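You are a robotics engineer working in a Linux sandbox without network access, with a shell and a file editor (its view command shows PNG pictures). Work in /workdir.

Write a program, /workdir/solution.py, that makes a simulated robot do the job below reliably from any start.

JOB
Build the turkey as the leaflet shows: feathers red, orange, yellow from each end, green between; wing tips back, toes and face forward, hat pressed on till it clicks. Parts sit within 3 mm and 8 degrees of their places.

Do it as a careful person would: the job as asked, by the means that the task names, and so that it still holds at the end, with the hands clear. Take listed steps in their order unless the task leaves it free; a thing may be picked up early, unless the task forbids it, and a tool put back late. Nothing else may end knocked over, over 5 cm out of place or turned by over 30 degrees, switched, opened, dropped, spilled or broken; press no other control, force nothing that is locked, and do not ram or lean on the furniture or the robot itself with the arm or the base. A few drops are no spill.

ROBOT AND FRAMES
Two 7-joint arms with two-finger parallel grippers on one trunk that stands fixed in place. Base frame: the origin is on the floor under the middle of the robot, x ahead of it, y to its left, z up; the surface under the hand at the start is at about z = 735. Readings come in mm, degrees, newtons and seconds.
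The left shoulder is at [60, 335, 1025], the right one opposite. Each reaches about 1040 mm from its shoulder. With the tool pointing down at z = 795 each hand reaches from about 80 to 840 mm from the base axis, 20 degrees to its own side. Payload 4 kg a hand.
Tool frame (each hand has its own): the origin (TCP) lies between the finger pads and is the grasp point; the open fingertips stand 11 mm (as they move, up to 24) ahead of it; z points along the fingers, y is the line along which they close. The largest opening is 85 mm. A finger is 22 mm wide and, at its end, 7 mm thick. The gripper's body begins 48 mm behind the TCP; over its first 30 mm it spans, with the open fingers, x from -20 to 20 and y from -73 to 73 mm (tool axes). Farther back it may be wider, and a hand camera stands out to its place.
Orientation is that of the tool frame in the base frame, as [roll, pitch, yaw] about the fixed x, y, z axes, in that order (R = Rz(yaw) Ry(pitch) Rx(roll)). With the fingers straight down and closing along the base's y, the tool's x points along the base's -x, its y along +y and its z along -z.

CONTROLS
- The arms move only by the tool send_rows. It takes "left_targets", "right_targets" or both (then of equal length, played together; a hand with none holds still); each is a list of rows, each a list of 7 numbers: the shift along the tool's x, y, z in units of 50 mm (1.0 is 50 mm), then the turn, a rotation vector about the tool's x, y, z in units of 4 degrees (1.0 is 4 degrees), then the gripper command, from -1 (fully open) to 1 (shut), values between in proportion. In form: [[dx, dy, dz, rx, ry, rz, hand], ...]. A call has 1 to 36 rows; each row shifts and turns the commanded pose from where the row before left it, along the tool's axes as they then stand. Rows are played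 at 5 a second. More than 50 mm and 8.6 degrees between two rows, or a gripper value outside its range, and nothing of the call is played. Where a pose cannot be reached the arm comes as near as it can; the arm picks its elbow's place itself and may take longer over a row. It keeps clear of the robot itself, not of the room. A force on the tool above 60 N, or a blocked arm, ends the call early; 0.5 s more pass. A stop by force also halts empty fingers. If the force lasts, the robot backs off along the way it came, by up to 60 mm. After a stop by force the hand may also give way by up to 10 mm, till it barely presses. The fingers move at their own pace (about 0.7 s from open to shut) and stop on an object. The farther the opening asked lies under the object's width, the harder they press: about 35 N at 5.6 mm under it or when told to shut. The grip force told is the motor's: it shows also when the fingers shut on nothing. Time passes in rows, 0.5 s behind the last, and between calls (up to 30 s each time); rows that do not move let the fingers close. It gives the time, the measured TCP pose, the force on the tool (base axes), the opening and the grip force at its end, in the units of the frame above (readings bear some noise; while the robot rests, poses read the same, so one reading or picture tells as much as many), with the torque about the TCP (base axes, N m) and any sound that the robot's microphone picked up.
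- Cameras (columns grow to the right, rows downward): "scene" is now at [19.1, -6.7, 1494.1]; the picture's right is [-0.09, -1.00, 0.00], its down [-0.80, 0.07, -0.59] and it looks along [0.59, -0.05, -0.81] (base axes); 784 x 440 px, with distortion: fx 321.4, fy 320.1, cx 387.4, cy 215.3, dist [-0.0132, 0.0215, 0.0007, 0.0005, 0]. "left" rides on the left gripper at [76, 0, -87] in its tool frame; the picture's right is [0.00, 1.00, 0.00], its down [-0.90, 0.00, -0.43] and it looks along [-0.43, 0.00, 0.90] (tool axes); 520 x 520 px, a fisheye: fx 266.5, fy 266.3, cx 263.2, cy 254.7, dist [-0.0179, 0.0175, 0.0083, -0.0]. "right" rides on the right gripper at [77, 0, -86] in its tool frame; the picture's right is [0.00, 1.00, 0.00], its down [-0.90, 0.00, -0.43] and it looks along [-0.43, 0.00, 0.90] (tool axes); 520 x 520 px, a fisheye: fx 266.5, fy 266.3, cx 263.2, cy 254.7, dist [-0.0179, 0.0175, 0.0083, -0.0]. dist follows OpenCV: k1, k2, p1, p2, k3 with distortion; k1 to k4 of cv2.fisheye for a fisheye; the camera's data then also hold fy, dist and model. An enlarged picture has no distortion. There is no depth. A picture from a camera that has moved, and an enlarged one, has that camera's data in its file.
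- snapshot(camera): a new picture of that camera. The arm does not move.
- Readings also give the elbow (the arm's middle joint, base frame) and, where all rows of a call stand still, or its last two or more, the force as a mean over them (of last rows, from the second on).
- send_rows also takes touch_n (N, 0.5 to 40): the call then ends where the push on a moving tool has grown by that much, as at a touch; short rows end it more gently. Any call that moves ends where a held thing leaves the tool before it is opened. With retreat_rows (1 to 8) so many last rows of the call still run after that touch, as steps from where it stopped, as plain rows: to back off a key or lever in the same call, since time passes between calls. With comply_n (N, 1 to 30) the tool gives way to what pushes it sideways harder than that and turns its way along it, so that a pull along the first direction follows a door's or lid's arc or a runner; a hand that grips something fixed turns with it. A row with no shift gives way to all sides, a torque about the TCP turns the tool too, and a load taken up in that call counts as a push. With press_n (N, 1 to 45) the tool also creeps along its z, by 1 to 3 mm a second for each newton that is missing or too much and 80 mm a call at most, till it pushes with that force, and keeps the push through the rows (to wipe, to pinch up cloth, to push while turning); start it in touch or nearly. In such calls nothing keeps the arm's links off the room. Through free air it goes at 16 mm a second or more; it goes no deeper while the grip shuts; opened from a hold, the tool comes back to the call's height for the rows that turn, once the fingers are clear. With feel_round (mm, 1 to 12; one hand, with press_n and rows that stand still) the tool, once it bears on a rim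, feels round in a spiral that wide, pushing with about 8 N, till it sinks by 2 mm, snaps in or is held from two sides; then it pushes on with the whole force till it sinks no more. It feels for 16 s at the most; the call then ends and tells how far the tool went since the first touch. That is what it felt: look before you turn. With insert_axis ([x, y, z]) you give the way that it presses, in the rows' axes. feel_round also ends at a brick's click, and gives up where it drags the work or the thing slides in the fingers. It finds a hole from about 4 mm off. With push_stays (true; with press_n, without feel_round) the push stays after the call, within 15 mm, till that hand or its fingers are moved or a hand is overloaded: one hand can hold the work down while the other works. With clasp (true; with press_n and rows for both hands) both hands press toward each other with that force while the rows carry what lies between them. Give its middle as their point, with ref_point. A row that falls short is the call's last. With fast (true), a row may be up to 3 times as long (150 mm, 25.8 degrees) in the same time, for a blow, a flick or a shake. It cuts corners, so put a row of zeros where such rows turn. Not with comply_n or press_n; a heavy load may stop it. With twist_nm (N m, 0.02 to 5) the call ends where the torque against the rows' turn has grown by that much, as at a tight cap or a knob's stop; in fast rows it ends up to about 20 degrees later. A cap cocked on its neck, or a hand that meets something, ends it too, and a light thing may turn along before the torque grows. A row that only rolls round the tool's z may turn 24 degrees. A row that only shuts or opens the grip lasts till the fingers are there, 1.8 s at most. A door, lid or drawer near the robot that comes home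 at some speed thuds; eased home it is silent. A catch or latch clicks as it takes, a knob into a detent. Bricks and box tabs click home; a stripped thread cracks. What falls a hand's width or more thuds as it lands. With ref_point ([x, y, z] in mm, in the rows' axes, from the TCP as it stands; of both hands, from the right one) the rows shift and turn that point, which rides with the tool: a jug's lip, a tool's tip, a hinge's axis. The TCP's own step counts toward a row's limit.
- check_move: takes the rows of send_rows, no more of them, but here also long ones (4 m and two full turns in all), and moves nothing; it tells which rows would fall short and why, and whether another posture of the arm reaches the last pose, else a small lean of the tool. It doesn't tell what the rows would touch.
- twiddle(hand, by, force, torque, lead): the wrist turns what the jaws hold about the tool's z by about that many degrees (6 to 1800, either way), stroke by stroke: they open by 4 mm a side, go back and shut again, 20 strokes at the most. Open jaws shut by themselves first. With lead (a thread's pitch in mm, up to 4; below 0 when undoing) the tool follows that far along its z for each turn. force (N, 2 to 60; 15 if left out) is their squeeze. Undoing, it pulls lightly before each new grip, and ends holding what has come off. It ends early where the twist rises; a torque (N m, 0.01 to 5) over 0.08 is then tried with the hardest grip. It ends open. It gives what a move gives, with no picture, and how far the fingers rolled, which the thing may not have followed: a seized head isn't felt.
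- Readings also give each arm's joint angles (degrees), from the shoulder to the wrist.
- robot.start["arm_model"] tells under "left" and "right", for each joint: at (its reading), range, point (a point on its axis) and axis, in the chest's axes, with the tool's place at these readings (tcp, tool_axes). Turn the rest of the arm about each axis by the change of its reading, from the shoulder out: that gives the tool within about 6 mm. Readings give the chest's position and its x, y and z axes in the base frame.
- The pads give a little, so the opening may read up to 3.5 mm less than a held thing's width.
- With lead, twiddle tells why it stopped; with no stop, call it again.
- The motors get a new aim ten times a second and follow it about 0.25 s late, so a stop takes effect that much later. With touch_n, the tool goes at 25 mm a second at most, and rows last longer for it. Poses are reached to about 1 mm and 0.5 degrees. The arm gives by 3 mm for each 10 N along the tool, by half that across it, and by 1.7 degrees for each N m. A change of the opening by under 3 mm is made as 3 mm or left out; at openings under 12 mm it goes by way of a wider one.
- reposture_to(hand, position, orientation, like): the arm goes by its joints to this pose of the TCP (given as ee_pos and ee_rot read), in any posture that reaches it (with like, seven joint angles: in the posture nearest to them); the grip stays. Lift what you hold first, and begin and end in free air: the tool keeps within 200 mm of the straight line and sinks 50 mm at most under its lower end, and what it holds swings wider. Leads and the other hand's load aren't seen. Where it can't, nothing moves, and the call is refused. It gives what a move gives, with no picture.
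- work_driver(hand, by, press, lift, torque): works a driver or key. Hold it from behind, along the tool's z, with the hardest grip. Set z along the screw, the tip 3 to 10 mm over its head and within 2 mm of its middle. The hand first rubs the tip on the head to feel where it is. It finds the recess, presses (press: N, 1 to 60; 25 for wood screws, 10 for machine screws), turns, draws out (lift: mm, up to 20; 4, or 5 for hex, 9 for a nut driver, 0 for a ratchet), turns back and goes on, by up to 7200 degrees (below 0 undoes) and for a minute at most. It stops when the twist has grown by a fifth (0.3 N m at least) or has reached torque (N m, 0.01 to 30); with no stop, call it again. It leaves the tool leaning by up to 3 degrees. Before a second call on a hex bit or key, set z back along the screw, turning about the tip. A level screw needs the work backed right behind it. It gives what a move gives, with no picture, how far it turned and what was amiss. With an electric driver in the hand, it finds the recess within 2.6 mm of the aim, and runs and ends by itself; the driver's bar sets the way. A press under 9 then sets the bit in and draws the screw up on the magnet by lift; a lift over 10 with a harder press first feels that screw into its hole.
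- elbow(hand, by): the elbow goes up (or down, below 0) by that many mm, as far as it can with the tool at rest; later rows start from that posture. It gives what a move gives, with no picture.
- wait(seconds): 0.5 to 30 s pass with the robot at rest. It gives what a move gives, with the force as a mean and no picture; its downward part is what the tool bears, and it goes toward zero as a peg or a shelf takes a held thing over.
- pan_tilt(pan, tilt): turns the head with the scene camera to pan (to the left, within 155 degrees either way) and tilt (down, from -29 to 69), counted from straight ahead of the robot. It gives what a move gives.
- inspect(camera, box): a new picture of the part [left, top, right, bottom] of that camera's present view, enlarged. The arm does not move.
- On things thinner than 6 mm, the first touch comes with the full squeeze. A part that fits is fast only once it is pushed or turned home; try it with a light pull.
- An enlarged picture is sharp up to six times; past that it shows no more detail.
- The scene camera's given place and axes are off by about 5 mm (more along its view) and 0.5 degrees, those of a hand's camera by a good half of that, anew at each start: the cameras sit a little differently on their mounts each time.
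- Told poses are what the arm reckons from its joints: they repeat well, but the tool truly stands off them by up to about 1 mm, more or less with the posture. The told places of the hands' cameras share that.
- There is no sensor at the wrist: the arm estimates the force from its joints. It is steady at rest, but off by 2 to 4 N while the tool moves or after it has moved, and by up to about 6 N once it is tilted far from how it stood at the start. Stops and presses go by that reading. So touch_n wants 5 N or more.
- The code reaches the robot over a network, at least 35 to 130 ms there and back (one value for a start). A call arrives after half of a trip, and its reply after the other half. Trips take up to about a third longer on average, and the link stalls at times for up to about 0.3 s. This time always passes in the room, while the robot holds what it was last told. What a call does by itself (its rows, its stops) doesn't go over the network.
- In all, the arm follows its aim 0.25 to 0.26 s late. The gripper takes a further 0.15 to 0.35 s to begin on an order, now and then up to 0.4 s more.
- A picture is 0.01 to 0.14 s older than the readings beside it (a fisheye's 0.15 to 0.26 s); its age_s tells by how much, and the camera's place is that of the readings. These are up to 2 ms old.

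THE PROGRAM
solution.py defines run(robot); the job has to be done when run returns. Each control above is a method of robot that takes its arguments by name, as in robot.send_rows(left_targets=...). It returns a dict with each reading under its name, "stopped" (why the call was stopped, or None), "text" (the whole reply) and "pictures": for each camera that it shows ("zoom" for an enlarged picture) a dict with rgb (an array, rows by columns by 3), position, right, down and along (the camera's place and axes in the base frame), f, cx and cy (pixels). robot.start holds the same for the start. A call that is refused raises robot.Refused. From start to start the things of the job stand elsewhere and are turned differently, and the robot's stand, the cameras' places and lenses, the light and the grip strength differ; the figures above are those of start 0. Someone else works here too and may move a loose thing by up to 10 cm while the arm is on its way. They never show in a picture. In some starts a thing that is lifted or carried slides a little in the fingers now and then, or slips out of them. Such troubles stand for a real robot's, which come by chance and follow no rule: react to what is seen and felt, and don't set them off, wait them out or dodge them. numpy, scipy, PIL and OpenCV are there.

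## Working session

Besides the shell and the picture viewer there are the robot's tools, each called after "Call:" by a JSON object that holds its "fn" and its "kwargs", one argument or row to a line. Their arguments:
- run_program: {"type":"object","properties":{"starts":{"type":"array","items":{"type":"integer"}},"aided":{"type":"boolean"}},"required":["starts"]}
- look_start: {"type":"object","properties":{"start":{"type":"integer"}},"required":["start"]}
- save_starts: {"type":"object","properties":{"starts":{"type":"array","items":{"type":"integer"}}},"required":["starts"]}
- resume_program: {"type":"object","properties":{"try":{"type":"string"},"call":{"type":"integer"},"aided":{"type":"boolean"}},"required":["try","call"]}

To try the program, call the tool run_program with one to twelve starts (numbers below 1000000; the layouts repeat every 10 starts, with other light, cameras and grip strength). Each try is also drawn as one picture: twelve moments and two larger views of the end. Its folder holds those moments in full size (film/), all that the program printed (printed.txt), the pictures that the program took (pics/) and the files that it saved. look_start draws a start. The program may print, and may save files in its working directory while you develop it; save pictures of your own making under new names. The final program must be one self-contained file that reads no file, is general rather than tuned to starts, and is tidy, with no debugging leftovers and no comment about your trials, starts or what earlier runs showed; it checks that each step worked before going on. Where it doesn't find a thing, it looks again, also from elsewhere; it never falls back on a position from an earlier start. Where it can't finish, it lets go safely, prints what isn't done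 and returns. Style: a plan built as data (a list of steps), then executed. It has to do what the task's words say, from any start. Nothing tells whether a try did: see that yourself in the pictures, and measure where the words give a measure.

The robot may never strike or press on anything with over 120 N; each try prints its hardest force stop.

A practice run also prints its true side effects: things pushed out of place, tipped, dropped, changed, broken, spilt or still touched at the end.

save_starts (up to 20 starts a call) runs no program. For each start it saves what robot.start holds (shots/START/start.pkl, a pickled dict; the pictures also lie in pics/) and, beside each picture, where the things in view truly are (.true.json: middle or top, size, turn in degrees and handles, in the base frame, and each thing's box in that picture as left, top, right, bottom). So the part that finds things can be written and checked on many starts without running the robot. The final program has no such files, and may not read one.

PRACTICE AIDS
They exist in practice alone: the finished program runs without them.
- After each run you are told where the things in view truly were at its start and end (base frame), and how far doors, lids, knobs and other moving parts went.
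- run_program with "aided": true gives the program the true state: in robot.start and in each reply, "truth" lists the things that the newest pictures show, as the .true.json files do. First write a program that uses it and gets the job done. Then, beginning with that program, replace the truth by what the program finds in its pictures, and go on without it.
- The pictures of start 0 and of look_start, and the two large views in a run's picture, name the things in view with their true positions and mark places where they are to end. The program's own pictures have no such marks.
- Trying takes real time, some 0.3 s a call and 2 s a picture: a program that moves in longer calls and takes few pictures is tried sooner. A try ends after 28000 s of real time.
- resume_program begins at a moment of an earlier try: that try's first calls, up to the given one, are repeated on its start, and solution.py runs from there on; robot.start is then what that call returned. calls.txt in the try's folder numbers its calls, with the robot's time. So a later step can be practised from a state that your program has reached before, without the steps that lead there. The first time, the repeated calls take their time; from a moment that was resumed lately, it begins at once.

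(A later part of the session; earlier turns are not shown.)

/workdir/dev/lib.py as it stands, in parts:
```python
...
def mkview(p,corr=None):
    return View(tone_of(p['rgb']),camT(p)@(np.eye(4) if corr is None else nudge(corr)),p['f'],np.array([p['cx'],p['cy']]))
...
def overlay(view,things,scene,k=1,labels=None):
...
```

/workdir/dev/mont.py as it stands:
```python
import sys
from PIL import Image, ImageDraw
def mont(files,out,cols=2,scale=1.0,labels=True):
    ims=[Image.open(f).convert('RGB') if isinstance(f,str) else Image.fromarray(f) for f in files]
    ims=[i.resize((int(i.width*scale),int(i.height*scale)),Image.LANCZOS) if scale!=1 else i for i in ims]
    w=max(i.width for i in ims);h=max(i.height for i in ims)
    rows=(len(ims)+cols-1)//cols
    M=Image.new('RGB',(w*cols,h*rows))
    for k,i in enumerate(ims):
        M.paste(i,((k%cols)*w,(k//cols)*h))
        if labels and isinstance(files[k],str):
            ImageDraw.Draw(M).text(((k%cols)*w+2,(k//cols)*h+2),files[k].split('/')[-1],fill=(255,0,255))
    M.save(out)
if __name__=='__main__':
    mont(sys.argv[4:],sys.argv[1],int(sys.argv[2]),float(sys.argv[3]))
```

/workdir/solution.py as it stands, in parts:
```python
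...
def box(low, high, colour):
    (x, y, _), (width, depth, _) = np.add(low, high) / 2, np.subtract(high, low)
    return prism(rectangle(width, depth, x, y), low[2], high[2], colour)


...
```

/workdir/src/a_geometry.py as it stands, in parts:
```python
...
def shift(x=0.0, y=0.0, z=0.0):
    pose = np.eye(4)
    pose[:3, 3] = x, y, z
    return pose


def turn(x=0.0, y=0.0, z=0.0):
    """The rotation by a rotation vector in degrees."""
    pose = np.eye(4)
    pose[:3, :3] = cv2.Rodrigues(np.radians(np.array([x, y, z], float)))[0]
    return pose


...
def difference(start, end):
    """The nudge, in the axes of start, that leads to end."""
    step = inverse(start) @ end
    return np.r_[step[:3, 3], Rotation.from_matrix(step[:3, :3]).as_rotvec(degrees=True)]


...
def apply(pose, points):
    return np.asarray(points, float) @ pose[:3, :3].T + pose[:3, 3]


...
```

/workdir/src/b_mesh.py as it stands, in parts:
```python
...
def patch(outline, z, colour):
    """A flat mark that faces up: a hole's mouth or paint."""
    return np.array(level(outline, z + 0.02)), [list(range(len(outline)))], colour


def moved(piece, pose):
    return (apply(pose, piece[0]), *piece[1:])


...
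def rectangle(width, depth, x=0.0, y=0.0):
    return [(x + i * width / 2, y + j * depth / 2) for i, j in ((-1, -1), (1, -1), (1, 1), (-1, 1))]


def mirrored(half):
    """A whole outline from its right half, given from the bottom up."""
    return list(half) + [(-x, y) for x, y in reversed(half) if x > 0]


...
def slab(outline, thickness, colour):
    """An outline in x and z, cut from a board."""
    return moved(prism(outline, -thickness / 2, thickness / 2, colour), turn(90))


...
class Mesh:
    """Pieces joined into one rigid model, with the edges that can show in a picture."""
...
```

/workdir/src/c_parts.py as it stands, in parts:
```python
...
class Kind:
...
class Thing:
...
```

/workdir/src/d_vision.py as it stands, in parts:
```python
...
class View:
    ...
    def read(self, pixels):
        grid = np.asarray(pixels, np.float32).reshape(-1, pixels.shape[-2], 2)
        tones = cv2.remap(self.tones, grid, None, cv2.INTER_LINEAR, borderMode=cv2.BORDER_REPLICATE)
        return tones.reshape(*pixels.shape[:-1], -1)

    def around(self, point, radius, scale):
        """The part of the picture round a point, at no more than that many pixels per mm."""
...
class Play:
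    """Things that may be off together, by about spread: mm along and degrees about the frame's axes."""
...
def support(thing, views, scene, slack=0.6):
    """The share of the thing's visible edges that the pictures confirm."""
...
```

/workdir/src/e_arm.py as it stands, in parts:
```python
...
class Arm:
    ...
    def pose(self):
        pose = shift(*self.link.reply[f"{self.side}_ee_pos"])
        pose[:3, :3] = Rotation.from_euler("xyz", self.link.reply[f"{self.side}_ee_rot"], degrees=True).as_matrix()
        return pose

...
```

```bash
cd /workdir && cat src/e_arm.py dev/lib.py dev/t_find.py dev/t_pads.py dev/exp_collect.py
```

```text
# ----------------------------------------------------------------------------- the arms

DOWN = np.diag([-1.0, 1.0, -1.0, 1.0])
ROW_SHIFT, ROW_TURN, ROWS_PER_CALL, FULL_WIDTH = 50.0, 4.0, 36, 85.0


def tool_pose(position, azimuth, lean=(0.0, 0.0)):
    """The tool pointing down, turned about the vertical, then leant by a level rotation vector."""
    return shift(*position) @ turn(*lean) @ turn(z=azimuth) @ DOWN


def azimuth_and_lean(pose):
    axis = np.cross(-UP, pose[:3, 2])
    lean = unit(axis) * math.degrees(math.atan2(norm(axis), -pose[2, 2]))
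    return heading(turn(*-lean) @ pose @ DOWN), lean[:2]


def fingertip(width):
    """How far the fingertips stand ahead of the TCP at this opening."""
    return math.sqrt(57.1 ** 2 - (width / 2 - 5.5) ** 2) - 32.9


def gripper_boxes(width):
    """Boxes that hold the gripper and the wrist, as low and high corners in the tool frame; pads first."""
    tip, inner = fingertip(width), width / 2
    finger = np.array([[(-11, inner, tip - 37.5), (11, inner + 7, tip)],
                       [(-8, inner + 7, tip - 37.5), (8, inner + 13.5, tip - 6)],
                       [(-15, inner + 1, tip - 48), (15, inner + 16, tip - 37)],
                       [(-15, inner + 14, tip - 62), (15, inner + 33, tip - 41)],
                       [(-20, min(inner + 1, 30), -100), (20, max(inner + 16, 22), tip - 46)],
                       [(-15, 20, -100), (15, min(inner + 52, 74), tip - 58)]])
    fixed = [[(-20, -42, -100), (20, 42, -48)], [(-40, -40, -170), (40, 40, -96)],
             [(30, -15, -118), (100, 15, -82)], [(35, -46, -172), (73, 46, -138)],
             [(-56, -25, -124), (-24, 25, -84)], [(-46, -46, -360), (46, 46, -170)]]
    fingers = np.stack([finger, np.sort(finger * (1, -1, 1), 1)], 1).reshape(-1, 2, 3)
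    return np.concatenate([fingers, fixed])


@functools.cache
def gripper_kinds(width):
    """The finger pads, modelled closely enough to be matched, and the rest of the hand."""
    tip = fingertip(width)
    outline = mirrored([(11, tip - 37.1), (11, tip - 3.7), (9.9, tip - 1.1), (7.3, tip)])
    pads = [moved(slab(outline, outer - inner, colour), shift(-0.4, side * (width + inner + outer) / 2))
            for side in (-1, 1) for inner, outer, colour in ((0.4, 1.5, "black"), (1.5, 6.6, "steel"))]
    rest = [box(low, high, "black" if k < 4 else "any") for k, (low, high) in enumerate(gripper_boxes(width)[2:])]
    return Kind("pads", Mesh(pads), "steel"), Kind("hand", Mesh(rest), "black")


class Arm:
    """One arm with its gripper and camera."""

    def __init__(self, link, side):
        self.link, self.side = link, side
        self.outward = 1.0 if side == "left" else -1.0
        model = link.reply["arm_model"][side]
        joints = np.array(model["point"]) + link.reply["chest position"]
        self.shoulder = np.r_[joints[0, :2], joints[1, 2]]
        self.upper, self.fore = norm(joints[3] - self.shoulder), norm(joints[5] - joints[3])
        self.hand = norm(np.subtract(model["tcp"], model["point"][5]))
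        self.opening = FULL_WIDTH
        self.park = tool_pose((290.0, 540.0 * self.outward, 1040.0), 110.0 * self.outward)

    @property
    def pose(self):
        pose = shift(*self.link.reply[f"{self.side}_ee_pos"])
        pose[:3, :3] = Rotation.from_euler("xyz", self.link.reply[f"{self.side}_ee_rot"], degrees=True).as_matrix()
        return pose

    @property
    def width(self):
        return self.link.reply[f"{self.side}_width"]

    @property
    def force(self):
        return np.array(self.link.reply[f"{self.side}_contact_force"])

    def posture(self, poses):
        """Reach from shoulder to wrist, bend of the wrist and roll of the last joint, elbow up and out."""
        along = poses[..., :3, 2]
        span = poses[..., :3, 3] - self.hand * along - self.shoulder
        reach, ahead = norm(span), unit(span)
        upward = unit(UP - ahead * ahead[..., 2:])
        aside = 0.87 * upward + 0.5 * self.outward * np.cross(upward, ahead)
        base = (reach ** 2 + self.upper ** 2 - self.fore ** 2) / (2 * reach)
        height = np.sqrt(np.maximum(self.upper ** 2 - base ** 2, 0))
        forearm = unit(span - ahead * base[..., None] - aside * height[..., None])
        hinge = np.cross(along, forearm)
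        roll = np.arctan2((hinge * poses[..., :3, 0]).sum(-1), (hinge * poses[..., :3, 1]).sum(-1))
        return reach, np.degrees(np.arccos(np.clip((forearm * along).sum(-1), -1, 1))), np.degrees(roll)

    def slack(self, poses):
        """How far the arm is from the ends of its range, in degrees or the like; below 0 is out of reach."""
        reach, bend, roll = self.posture(poses)
        return np.min([(718 - reach) / 3, (reach - 290) / 3, bend - 20, 108 - bend, 162 - abs(roll)], 0)

    def glide(self, start, end, pace=1.0):
        """The poses of the rows from start to end, gathering and losing speed gently."""
        (azimuth, lean), (last_azimuth, last_lean) = azimuth_and_lean(start), azimuth_and_lean(end)
        unroll = self.posture(start)[2] - self.posture(end)[2]
        spin = unroll + wrap(last_azimuth - azimuth - unroll)
        way = end[:3, 3] - start[:3, 3]
        effort = max(norm(way) / 45, math.hypot(spin, norm(last_lean - lean)) / 7.5) / pace
        speeds = [0.35]
        while sum(speeds) < effort:
            speeds = [min(0.35 * (1 + min(k, len(speeds) - k)), 1.0) for k in range(len(speeds) + 1)]
        return [tool_pose(start[:3, 3] + way * s, azimuth + spin * s, lean + (last_lean - lean) * s)
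                for s in np.cumsum(speeds) / sum(speeds)]

    def play(self, poses, **options):
        """Sends the rows that lead through these poses; returns why they were cut short, if they were."""
        scale = [ROW_SHIFT] * 3 + [ROW_TURN] * 3
        grip = 1 - 2 * float(np.clip(self.opening, 0, FULL_WIDTH)) / FULL_WIDTH
        rows = [[*(difference(a, b) / scale).tolist(), grip] for a, b in zip([self.pose] + poses, poses)]
        for first in range(0, len(rows), ROWS_PER_CALL):
            self.link.call("send_rows", **{f"{self.side}_targets": rows[first:first + ROWS_PER_CALL]}, **options)
            if self.link.reply["stopped"]:
                break
        return self.link.reply["stopped"]

    def move(self, *goals, pace=1.0, **options):
        poses = [self.pose]
        for goal in goals:
            poses += self.glide(poses[-1], goal, pace) + [goal]
        return self.play(poses[1:] + [goals[-1]] * 2, **options)

    def open_to(self, width):
        self.opening = width
        self.play([self.pose] * 2)


class Link:
    """The robot and its latest readings."""

    def __init__(self, robot):
        self.robot, self.reply = robot, dict(robot.start)

    def call(self, control, **arguments):
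        self.reply.update(getattr(self.robot, control)(**arguments))
        return self.reply


import sys,pickle,glob,time,json
sys.path.insert(0,'/workdir/dev')
for f in sorted(glob.glob('/workdir/src/*.py')): exec(compile(open(f).read(),f,'exec'))
from mont import mont
np.set_printoptions(suppress=True,precision=2,linewidth=170)
def camT(p):
    T=shift(*p['position']);U,_,V=np.linalg.svd(np.stack([p['right'],p['down'],p['along']],1));T[:3,:3]=U@V;return T
def mkview(p,corr=None):
    return View(tone_of(p['rgb']),camT(p)@(np.eye(4) if corr is None else nudge(corr)),p['f'],np.array([p['cx'],p['cy']]))
def rgb_of(view):
    return np.clip(np.exp(view.tones@np.linalg.inv(TONE_AXES).T)-20,0,255).astype(np.uint8)
def overlay(view,things,scene,k=1,labels=None):
    im=cv2.resize(rgb_of(view),None,fx=k,fy=k)
    for j,t in enumerate(things):
        e=edges_of(t,view,scene,500)
        if not len(e.points): continue
        pl,su=edge_peaks(e,replace(view,tones=cv2.GaussianBlur(view.tones,(0,0),.8)),4)
        ok=(su*(abs(pl)<max(1.2,0.4*view.scale_at(t.middle)))).max(1)
        for p,o in zip(e.pixels,ok): cv2.circle(im,tuple(np.round((p+.5)*k-.5).astype(int).tolist()),1,(0,0,255) if o>0.3 else (255,0,255),-1)
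        if labels: cv2.putText(im,labels[j],tuple((view.project(t.middle)*k+[12,-12]).astype(int).tolist()),0,0.45,(255,0,0),1)
    return im
exec(open('/workdir/dev/lib.py').read())
def mosaic(views,f=1100):
    lo=np.min([-v.centre/v.f for v in views],0);hi=np.max([(np.array(v.tones.shape[1::-1])-v.centre)/v.f for v in views],0)
    size=((hi-lo)*f).astype(int);S=np.zeros((size[1],size[0],3),np.float32);W=np.zeros((size[1],size[0],1),np.float32)
    for v in views:
        k=f/v.f;M=np.array([[k,0,-v.centre[0]*k-lo[0]*f],[0,k,-v.centre[1]*k-lo[1]*f]])
        h,w=v.tones.shape[:2];wt=np.outer(np.minimum(np.arange(h),np.arange(h)[::-1]).clip(0,40),np.minimum(np.arange(w),np.arange(w)[::-1]).clip(0,40)).astype(np.float32)
        t=cv2.warpAffine(v.tones,M,tuple(size.tolist()));wt=cv2.warpAffine(wt,M,tuple(size.tolist()))[...,None]
        both=(wt[...,0]>0)&(W[...,0]>0)
        if both.any(): t+=np.median(S[both]/W[both]-t[both],0)
        S+=t*wt;W+=wt
    return View(np.where(W>0,S/np.maximum(W,1e-6),4.0).astype(np.float32),views[0].pose,f,-lo*f)
ims=[]
for n in eval(sys.argv[1]):
    L=pickle.load(open(f'/workdir/runs/008_start{n}/log.pkl','rb'));t0=time.time()
    V=mosaic([mkview(l['pic']) for l in L[1:5]]);table=735
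    G=np.array([(x,y,735) for x in range(330,700,10) for y in range(-400,150,10)],float)
    mat=np.median(V.read(V.project(G)),0)
    scene=[];labels=[];out=[]
    S=mkview(L[0]['pic']);m2=np.median(S.read(S.project(G)),0);C=mat_outline(S,735);allowed=lambda s:inside_by(C,s)>8
    for kind,cnt in [(LEAFLET,1),(LOG,1),(FULL_RACK,1),(BLOCK,1),(BODY,1),(HEAD,1),(HAT,1),(FOOT,2),(BEAD,2),(WING,2),(COLLAR,1)]:
        R=[];t1=time.time()
        if kind is LEAFLET:
            S=mkview(L[0]['pic'])
            m2=np.median(S.read(S.project(G)),0)
            R=[recognise(kind,S,[standing(kind,np.eye(4),-90+y,np.array([900,-40.]),735) for y in range(-20,21,4)],scene,220)]
        else:
            nt=len([t for t in kind.twins if t[2,2]>0])
            for s in sightings(kind,V,scene,table,allowed,cnt+3):
                R.append(recognise(kind,V,[standing(kind,np.eye(4),y,s,table) for y in np.arange(0,360/nt,12)],scene,kind.mesh.radius*0.7))
        R=sorted([r for r in R if r[1]],key=lambda r:-r[0])
        for r,t in R[:cnt]: scene.append(t);labels.append(f'{t.kind.name} {r:.2f}')
        out.append(f"{kind.name[:5]} "+'/'.join(f'{r*100:.0f}' for r,_ in R))
    print(n,' '.join(out),round(time.time()-t0,1))
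    pickle.dump(C,open(f'/workdir/dev/mat{n}.pkl','wb'))
    T=json.load(open(f'/workdir/shots/{n}/pics/000_scene.true.json'))['things']
    for t in T[:0]:
        if 'feather' in t['name']: continue
        b=min(scene,key=lambda s:norm(s.middle[:2]-t['centre'][:2]))
        print('   ',b.kind.name[:4],(b.middle-t['centre'])[:2].round(),round(wrap(heading(b.pose)-t['yaw'])),end='')
    pickle.dump([(t.kind.name,t.pose) for t in scene],open(f'/workdir/dev/lay{n}.pkl','wb'))
    im=overlay(V,scene,scene,1,labels);c=V.project(np.array([[1000,450,800],[300,-700,735.]]));ims.append(im[max(0,int(c[0,1])):int(c[1,1])-150,max(0,int(c[0,0])):int(c[1,0])-250])
mont(ims,'/workdir/dev/m.png',2,0.8)
exec(open('/workdir/dev/lib.py').read())
ims=[]
for n in range(10):
    L=pickle.load(open(f'/workdir/runs/008_start{n}/log.pkl','rb'))
    for i in (5,7):
        out=[]
        for l,w in ((L[i],85.2),(L[i+1],L[i+1]['w'][L[i]['cam']])):
            h=l['cam'];T=l['T'][h];v=mkview(l['pic']);v.spread=(3,3,3,.4,.4,.4);c0=v.pose.copy()
            sc=[Thing(k,T) for k in gripper_kinds(round(w,1))]
            fit([v],[Play(sc[:1],T,(.01,)*6)],sc,(10,5,2.5,1.2))
            d=difference(c0,v.pose);P=apply(T,[0,0,10]);e=T[:3,:3].T@(apply(v.pose@inverse(c0),P)-P)
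            out.append(f"{d} at pad {e} s={support(sc[0],[v],sc):.2f}")
            if n in (1,4) and i==5 or n==8 and i==7: ims.append(overlay(v,sc[:1],sc,1))
        print(n,h[0],*out)
mont(ims[::2]+ims[1::2],'/workdir/dev/m.png',3,1)
import pickle
def run(robot):
    link=Link(robot);arms={s:Arm(link,s) for s in ('left','right')};log=[]
    def keep(tag,cam,p): log.append(dict(tag=tag,cam=cam,pic=p,T={s:a.pose for s,a in arms.items()},w={s:a.width for s,a in arms.items()},q={s:link.reply[s+'_joint angles'] for s in arms},elbow={s:link.reply[s+'_elbow'] for s in arms},truth=link.reply.get('truth')))
    def zoom(tag,cam,box): keep(tag,cam,link.call('inspect',camera=cam,box=[int(v) for v in box])['pictures']['zoom'])
    for s,a in arms.items():
        print(s,a.posture(a.pose),link.reply[s+'_joint angles'])
        print(a.move(a.park),difference(a.pose,a.park).round(2),link.reply[s+'_joint angles'],a.posture(a.park))
    link.call('pan_tilt',pan=-8,tilt=52)
    keep('scene','scene',link.call('snapshot',camera='scene')['pictures']['scene'])
    p=log[-1]['pic'];R=np.stack([p['right'],p['down'],p['along']],1)
    def uv(P): Q=(np.array(P,float)-p['position'])@R;return Q[:,:2]/Q[:,2:]*p['f']+[p['cx'],p['cy']]
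    for x0,x1 in ((620,1010),(220,660)):
        for y0,y1 in ((-160,450),(-720,-100)):
            c=uv([(x,y,z) for x in (x0,x1) for y in (y0,y1) for z in (735,790)])
            zoom('tile','scene',np.r_[np.maximum(c.min(0),0),np.minimum(c.max(0),(784,440))]);print(log[-1]['pic']['f'],log[-1]['pic']['rgb'].shape)
    for s,a in arms.items():
        zoom('pads',s,(118,215,408,400));print(log[-1]['pic']['f'],log[-1]['pic']['rgb'].shape)
        a.open_to(20);zoom('pads',s,(200,255,326,381));print(a.width,log[-1]['pic']['f'],log[-1]['pic']['rgb'].shape)
    pickle.dump(log,open('log.pkl','wb'))
```

View /workdir/start0/pics/000_scene.png

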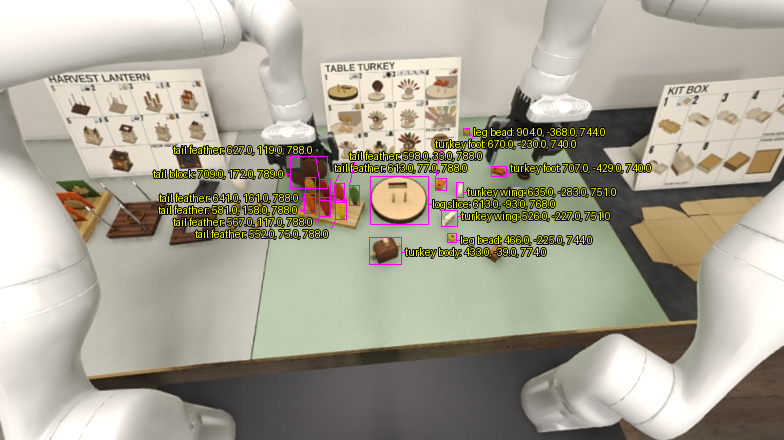

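```bash
cd /workdir && cat dev/showlog.py dev/mont.py && ls runs && python - <<'E'
import pickle,numpy as np
np.set_printoptions(suppress=True,precision=0,linewidth=170)
for n in range(10):
    L=pickle.load(open(f'dev/lay{n}.pkl','rb'))
    print(n,' '.join(f"{k[:4]}({p[0,3]:.0f},{p[1,3]:.0f},{np.degrees(np.arctan2(p[1,0],p[0,0])):.0f})" for k,p in L))
E
python dev/showlog.py runs/006_start0/log.pkl "[8,9,15,21,27,33]" 3 0.9
```

```text
import sys,pickle; sys.path.insert(0,'dev')
from mont import mont
import cv2,numpy as np
L=pickle.load(open(sys.argv[1],'rb'))
idx=eval(sys.argv[2]);ims=[]
for i in idx:
    im=L[i]['pic']['rgb'].copy();cv2.putText(im,f"{i} {L[i]['tag']}",(4,16),0,0.5,(255,0,255),1);ims.append(im)
mont(ims,sys.argv[5] if len(sys.argv)>5 else 'dev/m.png',int(sys.argv[3]),float(sys.argv[4]))
import sys
from PIL import Image, ImageDraw
def mont(files,out,cols=2,scale=1.0,labels=True):
    ims=[Image.open(f).convert('RGB') if isinstance(f,str) else Image.fromarray(f) for f in files]
    ims=[i.resize((int(i.width*scale),int(i.height*scale)),Image.LANCZOS) if scale!=1 else i for i in ims]
    w=max(i.width for i in ims);h=max(i.height for i in ims)
    rows=(len(ims)+cols-1)//cols
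    M=Image.new('RGB',(w*cols,h*rows))
    for k,i in enumerate(ims):
        M.paste(i,((k%cols)*w,(k//cols)*h))
        if labels and isinstance(files[k],str):
            ImageDraw.Draw(M).text(((k%cols)*w+2,(k//cols)*h+2),files[k].split('/')[-1],fill=(255,0,255))
    M.save(out)
if __name__=='__main__':
    mont(sys.argv[4:],sys.argv[1],int(sys.argv[2]),float(sys.argv[3]))
002_start1
003_start0
004_start0
005_start0
006_start0
007_start0
008_start0
008_start1
008_start2
008_start3
008_start4
008_start5
008_start6
008_start7
008_start8
008_start9
0 leaf(801,-100,-90) log (621,-94,-92) rack(600,106,-109) tail(720,172,105) body(442,-39,108) head(410,-326,-47) hat(695,-508,0) foot(721,-419,-26) foot(667,-226,65) bead(913,-369,3) bead(474,-225,12) wing(632,-280,-108) wing(540,-237,35) coll(620,-463,8)
1 leaf(789,18,-91) log (641,44,-80) rack(506,262,-118) tail(805,361,90) body(479,90,23) head(794,-285,25) hat(479,-391,13) foot(598,-123,-126) foot(606,-246,-150) bead(624,-351,-3) bead(512,-31,11) wing(748,-132,61) wing(521,-190,37) coll(648,222,0)
2 leaf(835,148,-90) log (671,46,82) rack(602,282,-97) tail(752,229,106) body(618,-142,-110) head(955,-281,143) hat(770,-148,11) foot(671,-246,62) foot(474,-164,-178) bead(924,-126,17) bead(539,-143,6) wing(785,-280,-110) wing(686,-344,-46) coll(489,45,82)
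3 leaf(766,136,-90) log (632,62,-85) rack(611,268,-74) tail(720,353,97) body(743,-358,-148) head(619,-174,143) hat(536,-153,11) foot(806,-239,167) foot(699,-229,76) bead(864,-134,2) bead(612,-248,15) wing(560,-276,28) wing(479,35,117) coll(658,-74,26)
4 leaf(776,1,-89) log (628,-85,-109) rack(478,188,-57) tail(743,278,87) body(472,-408,90) head(852,-290,101) hat(825,-421,13) foot(702,-385,163) foot(538,-241,101) bead(644,-434,18) bead(556,-366,2) wing(650,-270,109) wing(452,-78,7) coll(644,83,3)
5 leaf(868,-112,-92) log (723,-171,-176) rack(698,133,-102) tail(805,171,100) body(568,57,63) head(531,-259,71) hat(625,-504,-1) foot(755,-379,150) foot(751,-429,59) bead(835,-390,15) bead(692,-568,4) wing(669,-423,0) wing(968,-374,117) coll(737,-507,84)
6 leaf(783,21,-91) log (609,8,-89) rack(551,207,-107) tail(712,300,109) body(348,-198,-43) head(880,-297,164) hat(590,-219,3) foot(481,-465,-169) foot(602,-121,-24) bead(654,-148,-5) bead(368,-90,13) wing(587,-327,159) wing(700,127,-51) coll(524,-142,38)
7 leaf(827,-17,-89) log (675,-54,-117) rack(610,191,-107) tail(822,274,83) body(588,-242,36) head(517,-99,63) hat(714,-507,-0) foot(745,-295,-61) foot(685,-235,-139) bead(756,-235,8) bead(423,-150,3) wing(877,-293,-38) wing(600,-374,176) coll(822,-415,82)
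8 leaf(886,-48,-88) log (721,-55,83) rack(632,161,-83) tail(797,180,79) body(504,-290,3) head(752,-186,94) hat(733,-431,15) foot(911,-497,166) foot(602,-283,107) bead(936,-398,0) bead(498,-131,13) wing(719,-325,-115) wing(841,-104,-164) coll(557,15,80)
9 leaf(793,46,-90) log (582,56,-87) rack(562,299,-73) tail(729,310,135) body(521,-108,7) head(542,-177,89) hat(440,-245,3) foot(754,44,-151) foot(720,-212,141) bead(774,-279,5) bead(582,-236,16) wing(634,-184,-176) wing(609,-303,122) coll(744,-85,15)
```

View /workdir/dev/m.png

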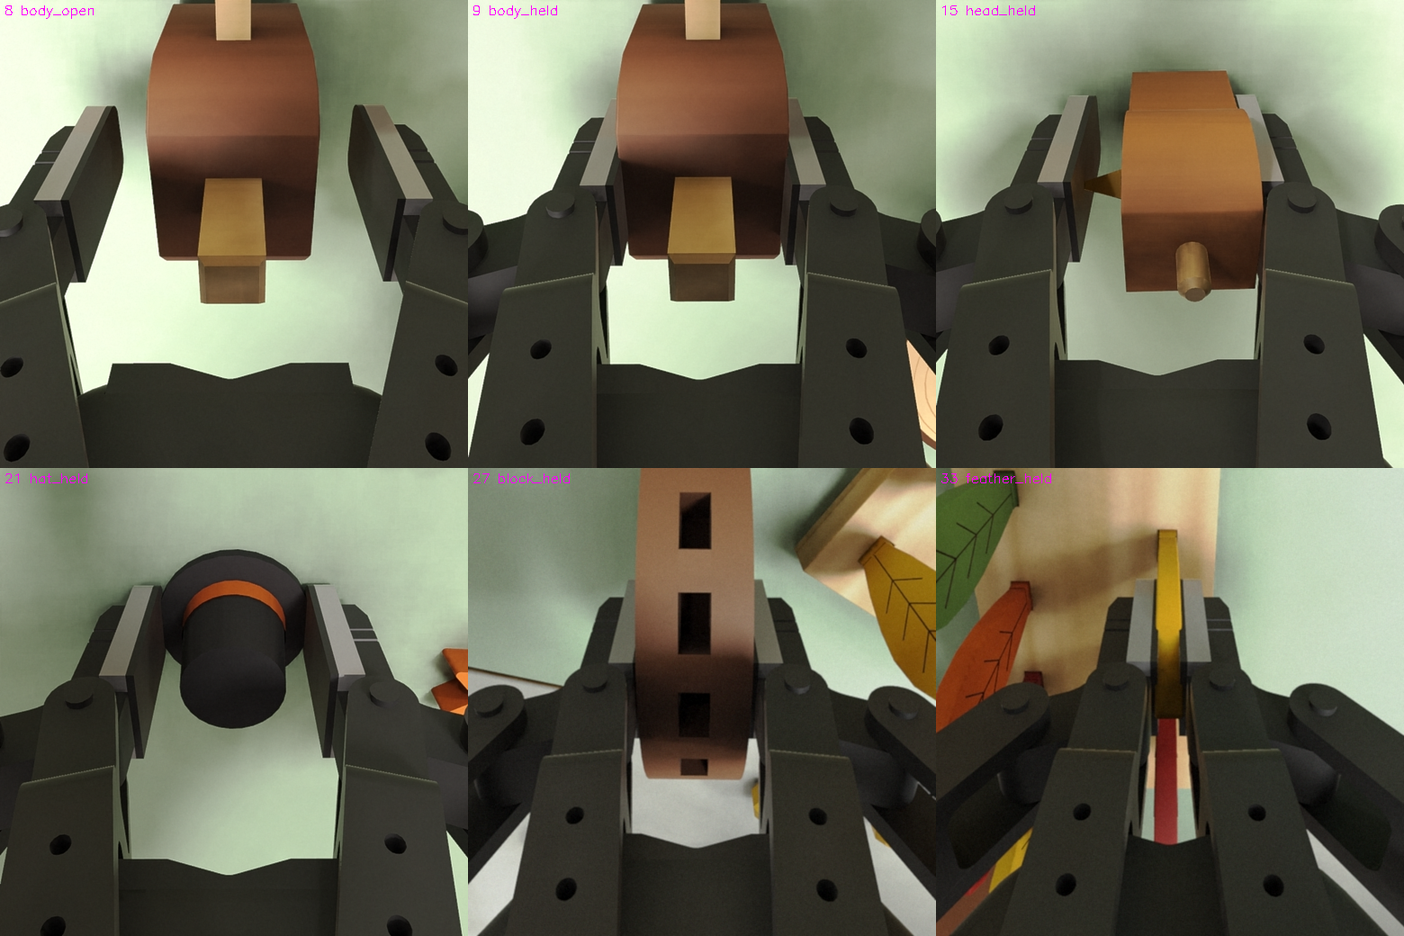

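```bash
cd /workdir && cat > dev/t_pads.py <<'E'
exec(open('/workdir/dev/lib.py').read())
def padkind(w,tip=11.0,L=37.5,rub=1.5,out=6.6,r=3.7,hw=11):
    c=[(hw-r+r*math.cos(a),tip-r+r*math.sin(a)) for a in np.radians([0,30,60,90])]
    o=mirrored([(hw,tip-L)]+c)
    pads=[moved(slab(o,b-a,col),shift(0,s*(w+a+b)/2)) for s in (-1,1) for a,b,col in ((0,rub,'black'),(rub,out,'steel'))]
    back=[box((-8,min(s*(w/2+out),s*(w/2+13.5)),tip-45),(8,max(s*(w/2+out),s*(w/2+13.5)),tip-7),'black') for s in (-1,1)]
    return Kind('pads',Mesh(pads),'steel'),Kind('h',Mesh(back),'black')
P=[(n,pickle.load(open(f'/workdir/runs/008_start{n}/log.pkl','rb'))) for n in range(10)]
def trial(show=False,**kw):
    D=[];S=[];ims=[];ks=padkind(85.2,**kw)
    for n,L in P:
        for i in (5,7):
            l=L[i];h=l['cam'];T=l['T'][h];v=mkview(l['pic']);v.spread=(3,3,3,.4,.4,.4);c0=v.pose.copy()
            sc=[Thing(k,T) for k in ks]
            fit([v],[Play(sc[:1],T,(.01,)*6)],sc,(10,5,2.5,1.2))
            D.append(difference(c0,v.pose));S.append(support(sc[0],[v],sc,.3))
            if show and n==1:
                for s in (-1,1): ims.append(overlay(v.around(apply(T,[0,s*46,-8]),24,9),sc[:1],sc,3))
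    D=np.array(D);print(kw,'mean',D.mean(0),'sd',D.std(0),'S %.3f %.3f'%(np.mean(S),np.min(S)))
    if show: mont(ims[:2],'/workdir/dev/m.png',2,1)
trial(True)
E
python dev/t_pads.py
```

```text
{} mean [ 0.32  0.32  1.19  0.12  0.05 -0.05] sd [2.1  2.01 4.23 0.14 0.13 0.17] S 0.635 0.513
```

View /workdir/dev/m.png

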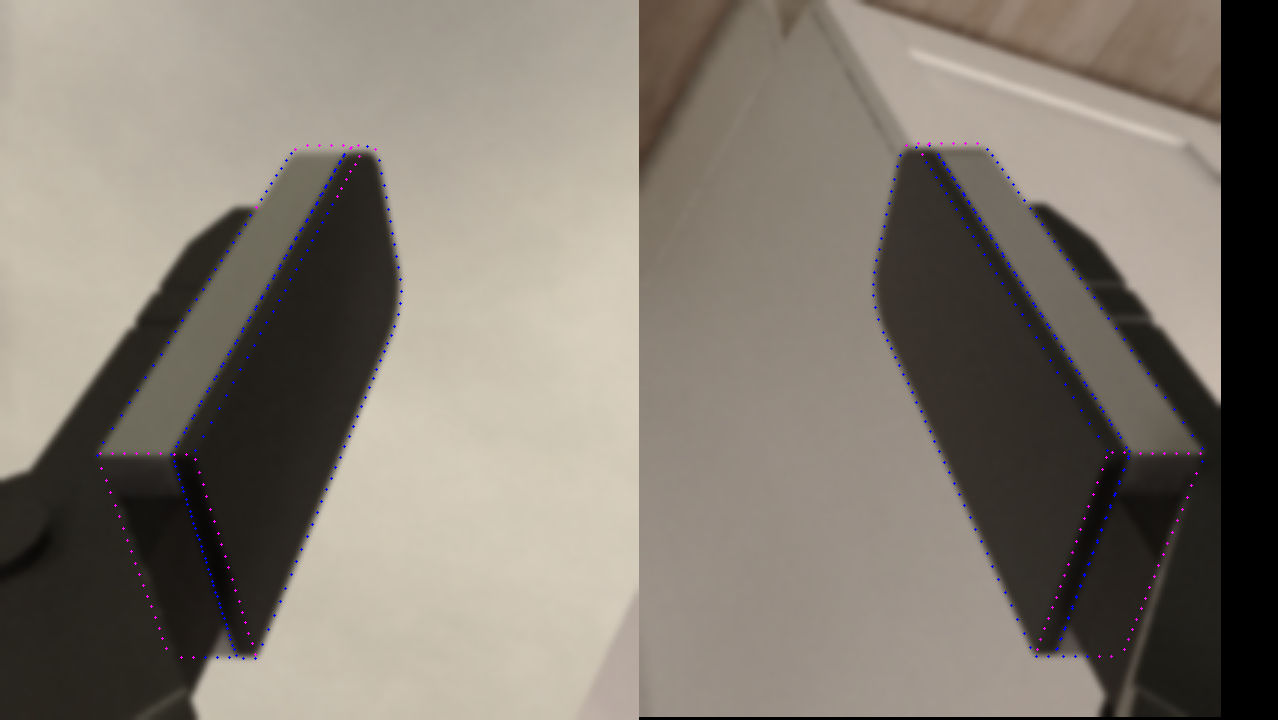

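```bash
cd /workdir && python - <<'E'
s=open('dev/t_pads.py').read()
s=s.replace("""    pads=[moved(slab(o,b-a,col),shift(0,s*(w+a+b)/2)) for s in (-1,1) for a,b,col in ((0,rub,'black'),(rub,out,'steel'))]
""","""    pads=[moved(slab(o,out,'black'),shift(0,s*(w+out)/2)) for s in (-1,1)]
    pads+=[moved(patch(rectangle(L-r+ex,out-rub,-(tip-L+tip-r+ex)/2,s*(w+out+rub)/2),hw,'steel'),turn(y=90)) for s in (-1,1)]
""").replace("hw=11)","hw=11,ex=1.)").replace("(3,3,3,.4,.4,.4)","(2.5,2.5,5,.3,.3,.3)")
s=s.replace("trial(True)","""for kw in [{},dict(r=4.5),dict(r=5.5),dict(r=4.5,L=37.),dict(r=4.5,hw=10.8),dict(r=4.5,rub=1.3),dict(r=4.5,out=6.8),dict(r=4.5,ex=0),dict(r=4.5,ex=2)]: trial(**kw)""")
open('dev/t_pads.py','w').write(s)
E
python dev/t_pads.py
```

```text
{} mean [0.51 0.06 1.91 0.14 0.   0.05] sd [2.17 1.84 3.83 0.21 0.12 0.2 ] S 0.580 0.528
{'r': 4.5} mean [0.54 0.39 1.34 0.19 0.   0.08] sd [2.12 1.91 3.88 0.16 0.16 0.32] S 0.606 0.530
{'r': 5.5} mean [ 0.37  0.11  1.32 -0.01  0.01 -0.07] sd [2.15 1.83 3.86 0.19 0.14 0.31] S 0.607 0.524
{'r': 4.5, 'L': 37.0} mean [ 0.58 -0.06  1.73  0.01 -0.    0.1 ] sd [2.21 1.86 3.89 0.18 0.14 0.45] S 0.615 0.528
{'r': 4.5, 'hw': 10.8} mean [ 0.49  0.51  1.43  0.19 -0.01  0.01] sd [2.21 1.91 3.92 0.17 0.16 0.24] S 0.616 0.531
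{'r': 4.5, 'rub': 1.3} mean [ 0.48  0.37  1.38  0.14 -0.01  0.  ] sd [2.17 1.88 3.86 0.12 0.13 0.25] S 0.609 0.510
{'r': 4.5, 'out': 6.8} mean [0.49 0.04 1.35 0.06 0.   0.03] sd [2.22 1.97 3.92 0.14 0.14 0.2 ] S 0.588 0.514
{'r': 4.5, 'ex': 0} mean [ 0.41  0.22  1.53  0.13  0.01 -0.04] sd [2.17 1.94 3.75 0.12 0.13 0.29] S 0.596 0.536
{'r': 4.5, 'ex': 2} mean [0.43 0.31 1.48 0.18 0.03 0.03] sd [2.14 1.94 3.86 0.13 0.13 0.27] S 0.599 0.532
```

```bash
cd /workdir && python - <<'E'
s=open('dev/t_pads.py').read()
s=s[:s.index("for kw in [{}")]
s=s.replace("    if show: mont","    if show: mont").replace("    D=np.array(D);","    D=np.array(D);ALL.append(D);").replace("def trial","ALL=[]\ndef trial").replace("(10,5,2.5,1.2)","(10,5,2.5,1.2,1.2)")
s+="""
for kw in [dict(r=5,L=37.2,hw=10.9,rub=1.3,out=6.5),dict(r=4.5),dict(r=5.5),dict(r=4.5,L=37.)]: trial(show=len(ALL)==0,**kw)
A=np.array(ALL);print(np.c_[A[0],A[1:,:,1].T-A[0,:,1:2],A[1:,:,5].T-A[0,:,5:6]])
"""
open('dev/t_pads.py','w').write(s)
E
python dev/t_pads.py
```

```text
{'r': 5, 'L': 37.2, 'hw': 10.9, 'rub': 1.3, 'out': 6.5} mean [ 0.56  0.15  1.82  0.01 -0.02  0.05] sd [2.16 1.85 3.93 0.18 0.14 0.28] S 0.618 0.520
{'r': 4.5} mean [0.44 0.32 1.33 0.14 0.02 0.  ] sd [2.25 1.95 3.92 0.11 0.15 0.27] S 0.611 0.534
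{'r': 5.5} mean [ 0.46  0.06  1.31 -0.04 -0.02 -0.05] sd [2.11 1.82 3.89 0.19 0.12 0.23] S 0.615 0.517
{'r': 4.5, 'L': 37.0} mean [ 0.56 -0.06  1.72  0.01 -0.    0.09] sd [2.21 1.83 3.89 0.2  0.13 0.45] S 0.616 0.529
[[ 0.95 -0.08 -5.71  0.   -0.09 -0.03  0.5  -0.   -0.19  0.04  0.02  0.06]
 [ 0.57  4.02  0.74 -0.15 -0.01  0.2   0.21 -0.11 -0.23  0.01 -0.01 -0.04]
 [-1.54 -2.91  5.32  0.01 -0.06 -0.01  0.31  0.09 -0.29 -0.02 -0.04 -0.02]
 [ 1.25  1.32  2.79  0.24  0.08  0.75 -0.82 -0.65 -0.45 -0.67 -0.8   0.09]
 [-1.45  0.63  0.08 -0.19 -0.2   0.01  0.34 -0.06 -0.25  0.02 -0.02 -0.01]
 [-1.54  0.51  4.39  0.29 -0.35 -0.02  0.09  0.   -0.59  0.37  0.09  0.17]
 [ 0.85  1.01 -6.83 -0.24  0.08  0.05  0.45 -0.06 -0.12  0.02 -0.    0.02]
 [-2.36 -0.3   4.29  0.1   0.15 -0.45  0.42  0.19  0.17 -0.14  0.47 -0.23]
 [ 2.77  2.63  2.01 -0.25 -0.16 -0.17  0.35 -0.1  -0.29  0.05 -0.04  0.05]
 [-0.49 -1.04  2.53  0.08  0.04 -0.24  0.24  0.05 -0.26 -0.03  0.   -0.02]
 [-1.1   0.45  3.3   0.06 -0.    0.04  0.34 -0.07 -0.15 -0.03 -0.07 -0.01]
 [ 1.11 -1.48  8.83  0.18  0.06  0.76  0.02 -0.02 -0.19 -0.27 -0.32 -0.06]
 [ 5.06  3.34  3.79 -0.21  0.07 -0.04  0.43 -0.09 -0.23  0.03 -0.03 -0.02]
 [ 0.25  1.18  0.87  0.1  -0.12 -0.01  0.34 -0.16 -0.18 -0.64 -0.49 -0.76]
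 [ 6.22  1.06  1.63 -0.21 -0.28 -0.23  0.27 -0.05 -0.28 -0.02 -0.05 -0.03]
 [-1.96 -2.29  5.98  0.09  0.15  0.03  0.01  0.05  0.21  0.16  0.    0.77]
 [ 0.1  -0.14 -0.09 -0.09  0.17 -0.01  0.39 -0.15 -0.38  0.02 -0.01 -0.  ]
 [ 2.13 -3.01  2.66  0.29  0.01 -0.12 -0.41 -0.3  -0.51  0.25 -0.47 -0.02]
 [-0.22 -1.21 -5.65 -0.15  0.07  0.27  0.43 -0.08 -0.25  0.05 -0.02 -0.01]
 [ 0.59 -0.8   5.44  0.29 -0.04  0.19 -0.32 -0.15  0.4  -0.09 -0.09  0.81]]
```

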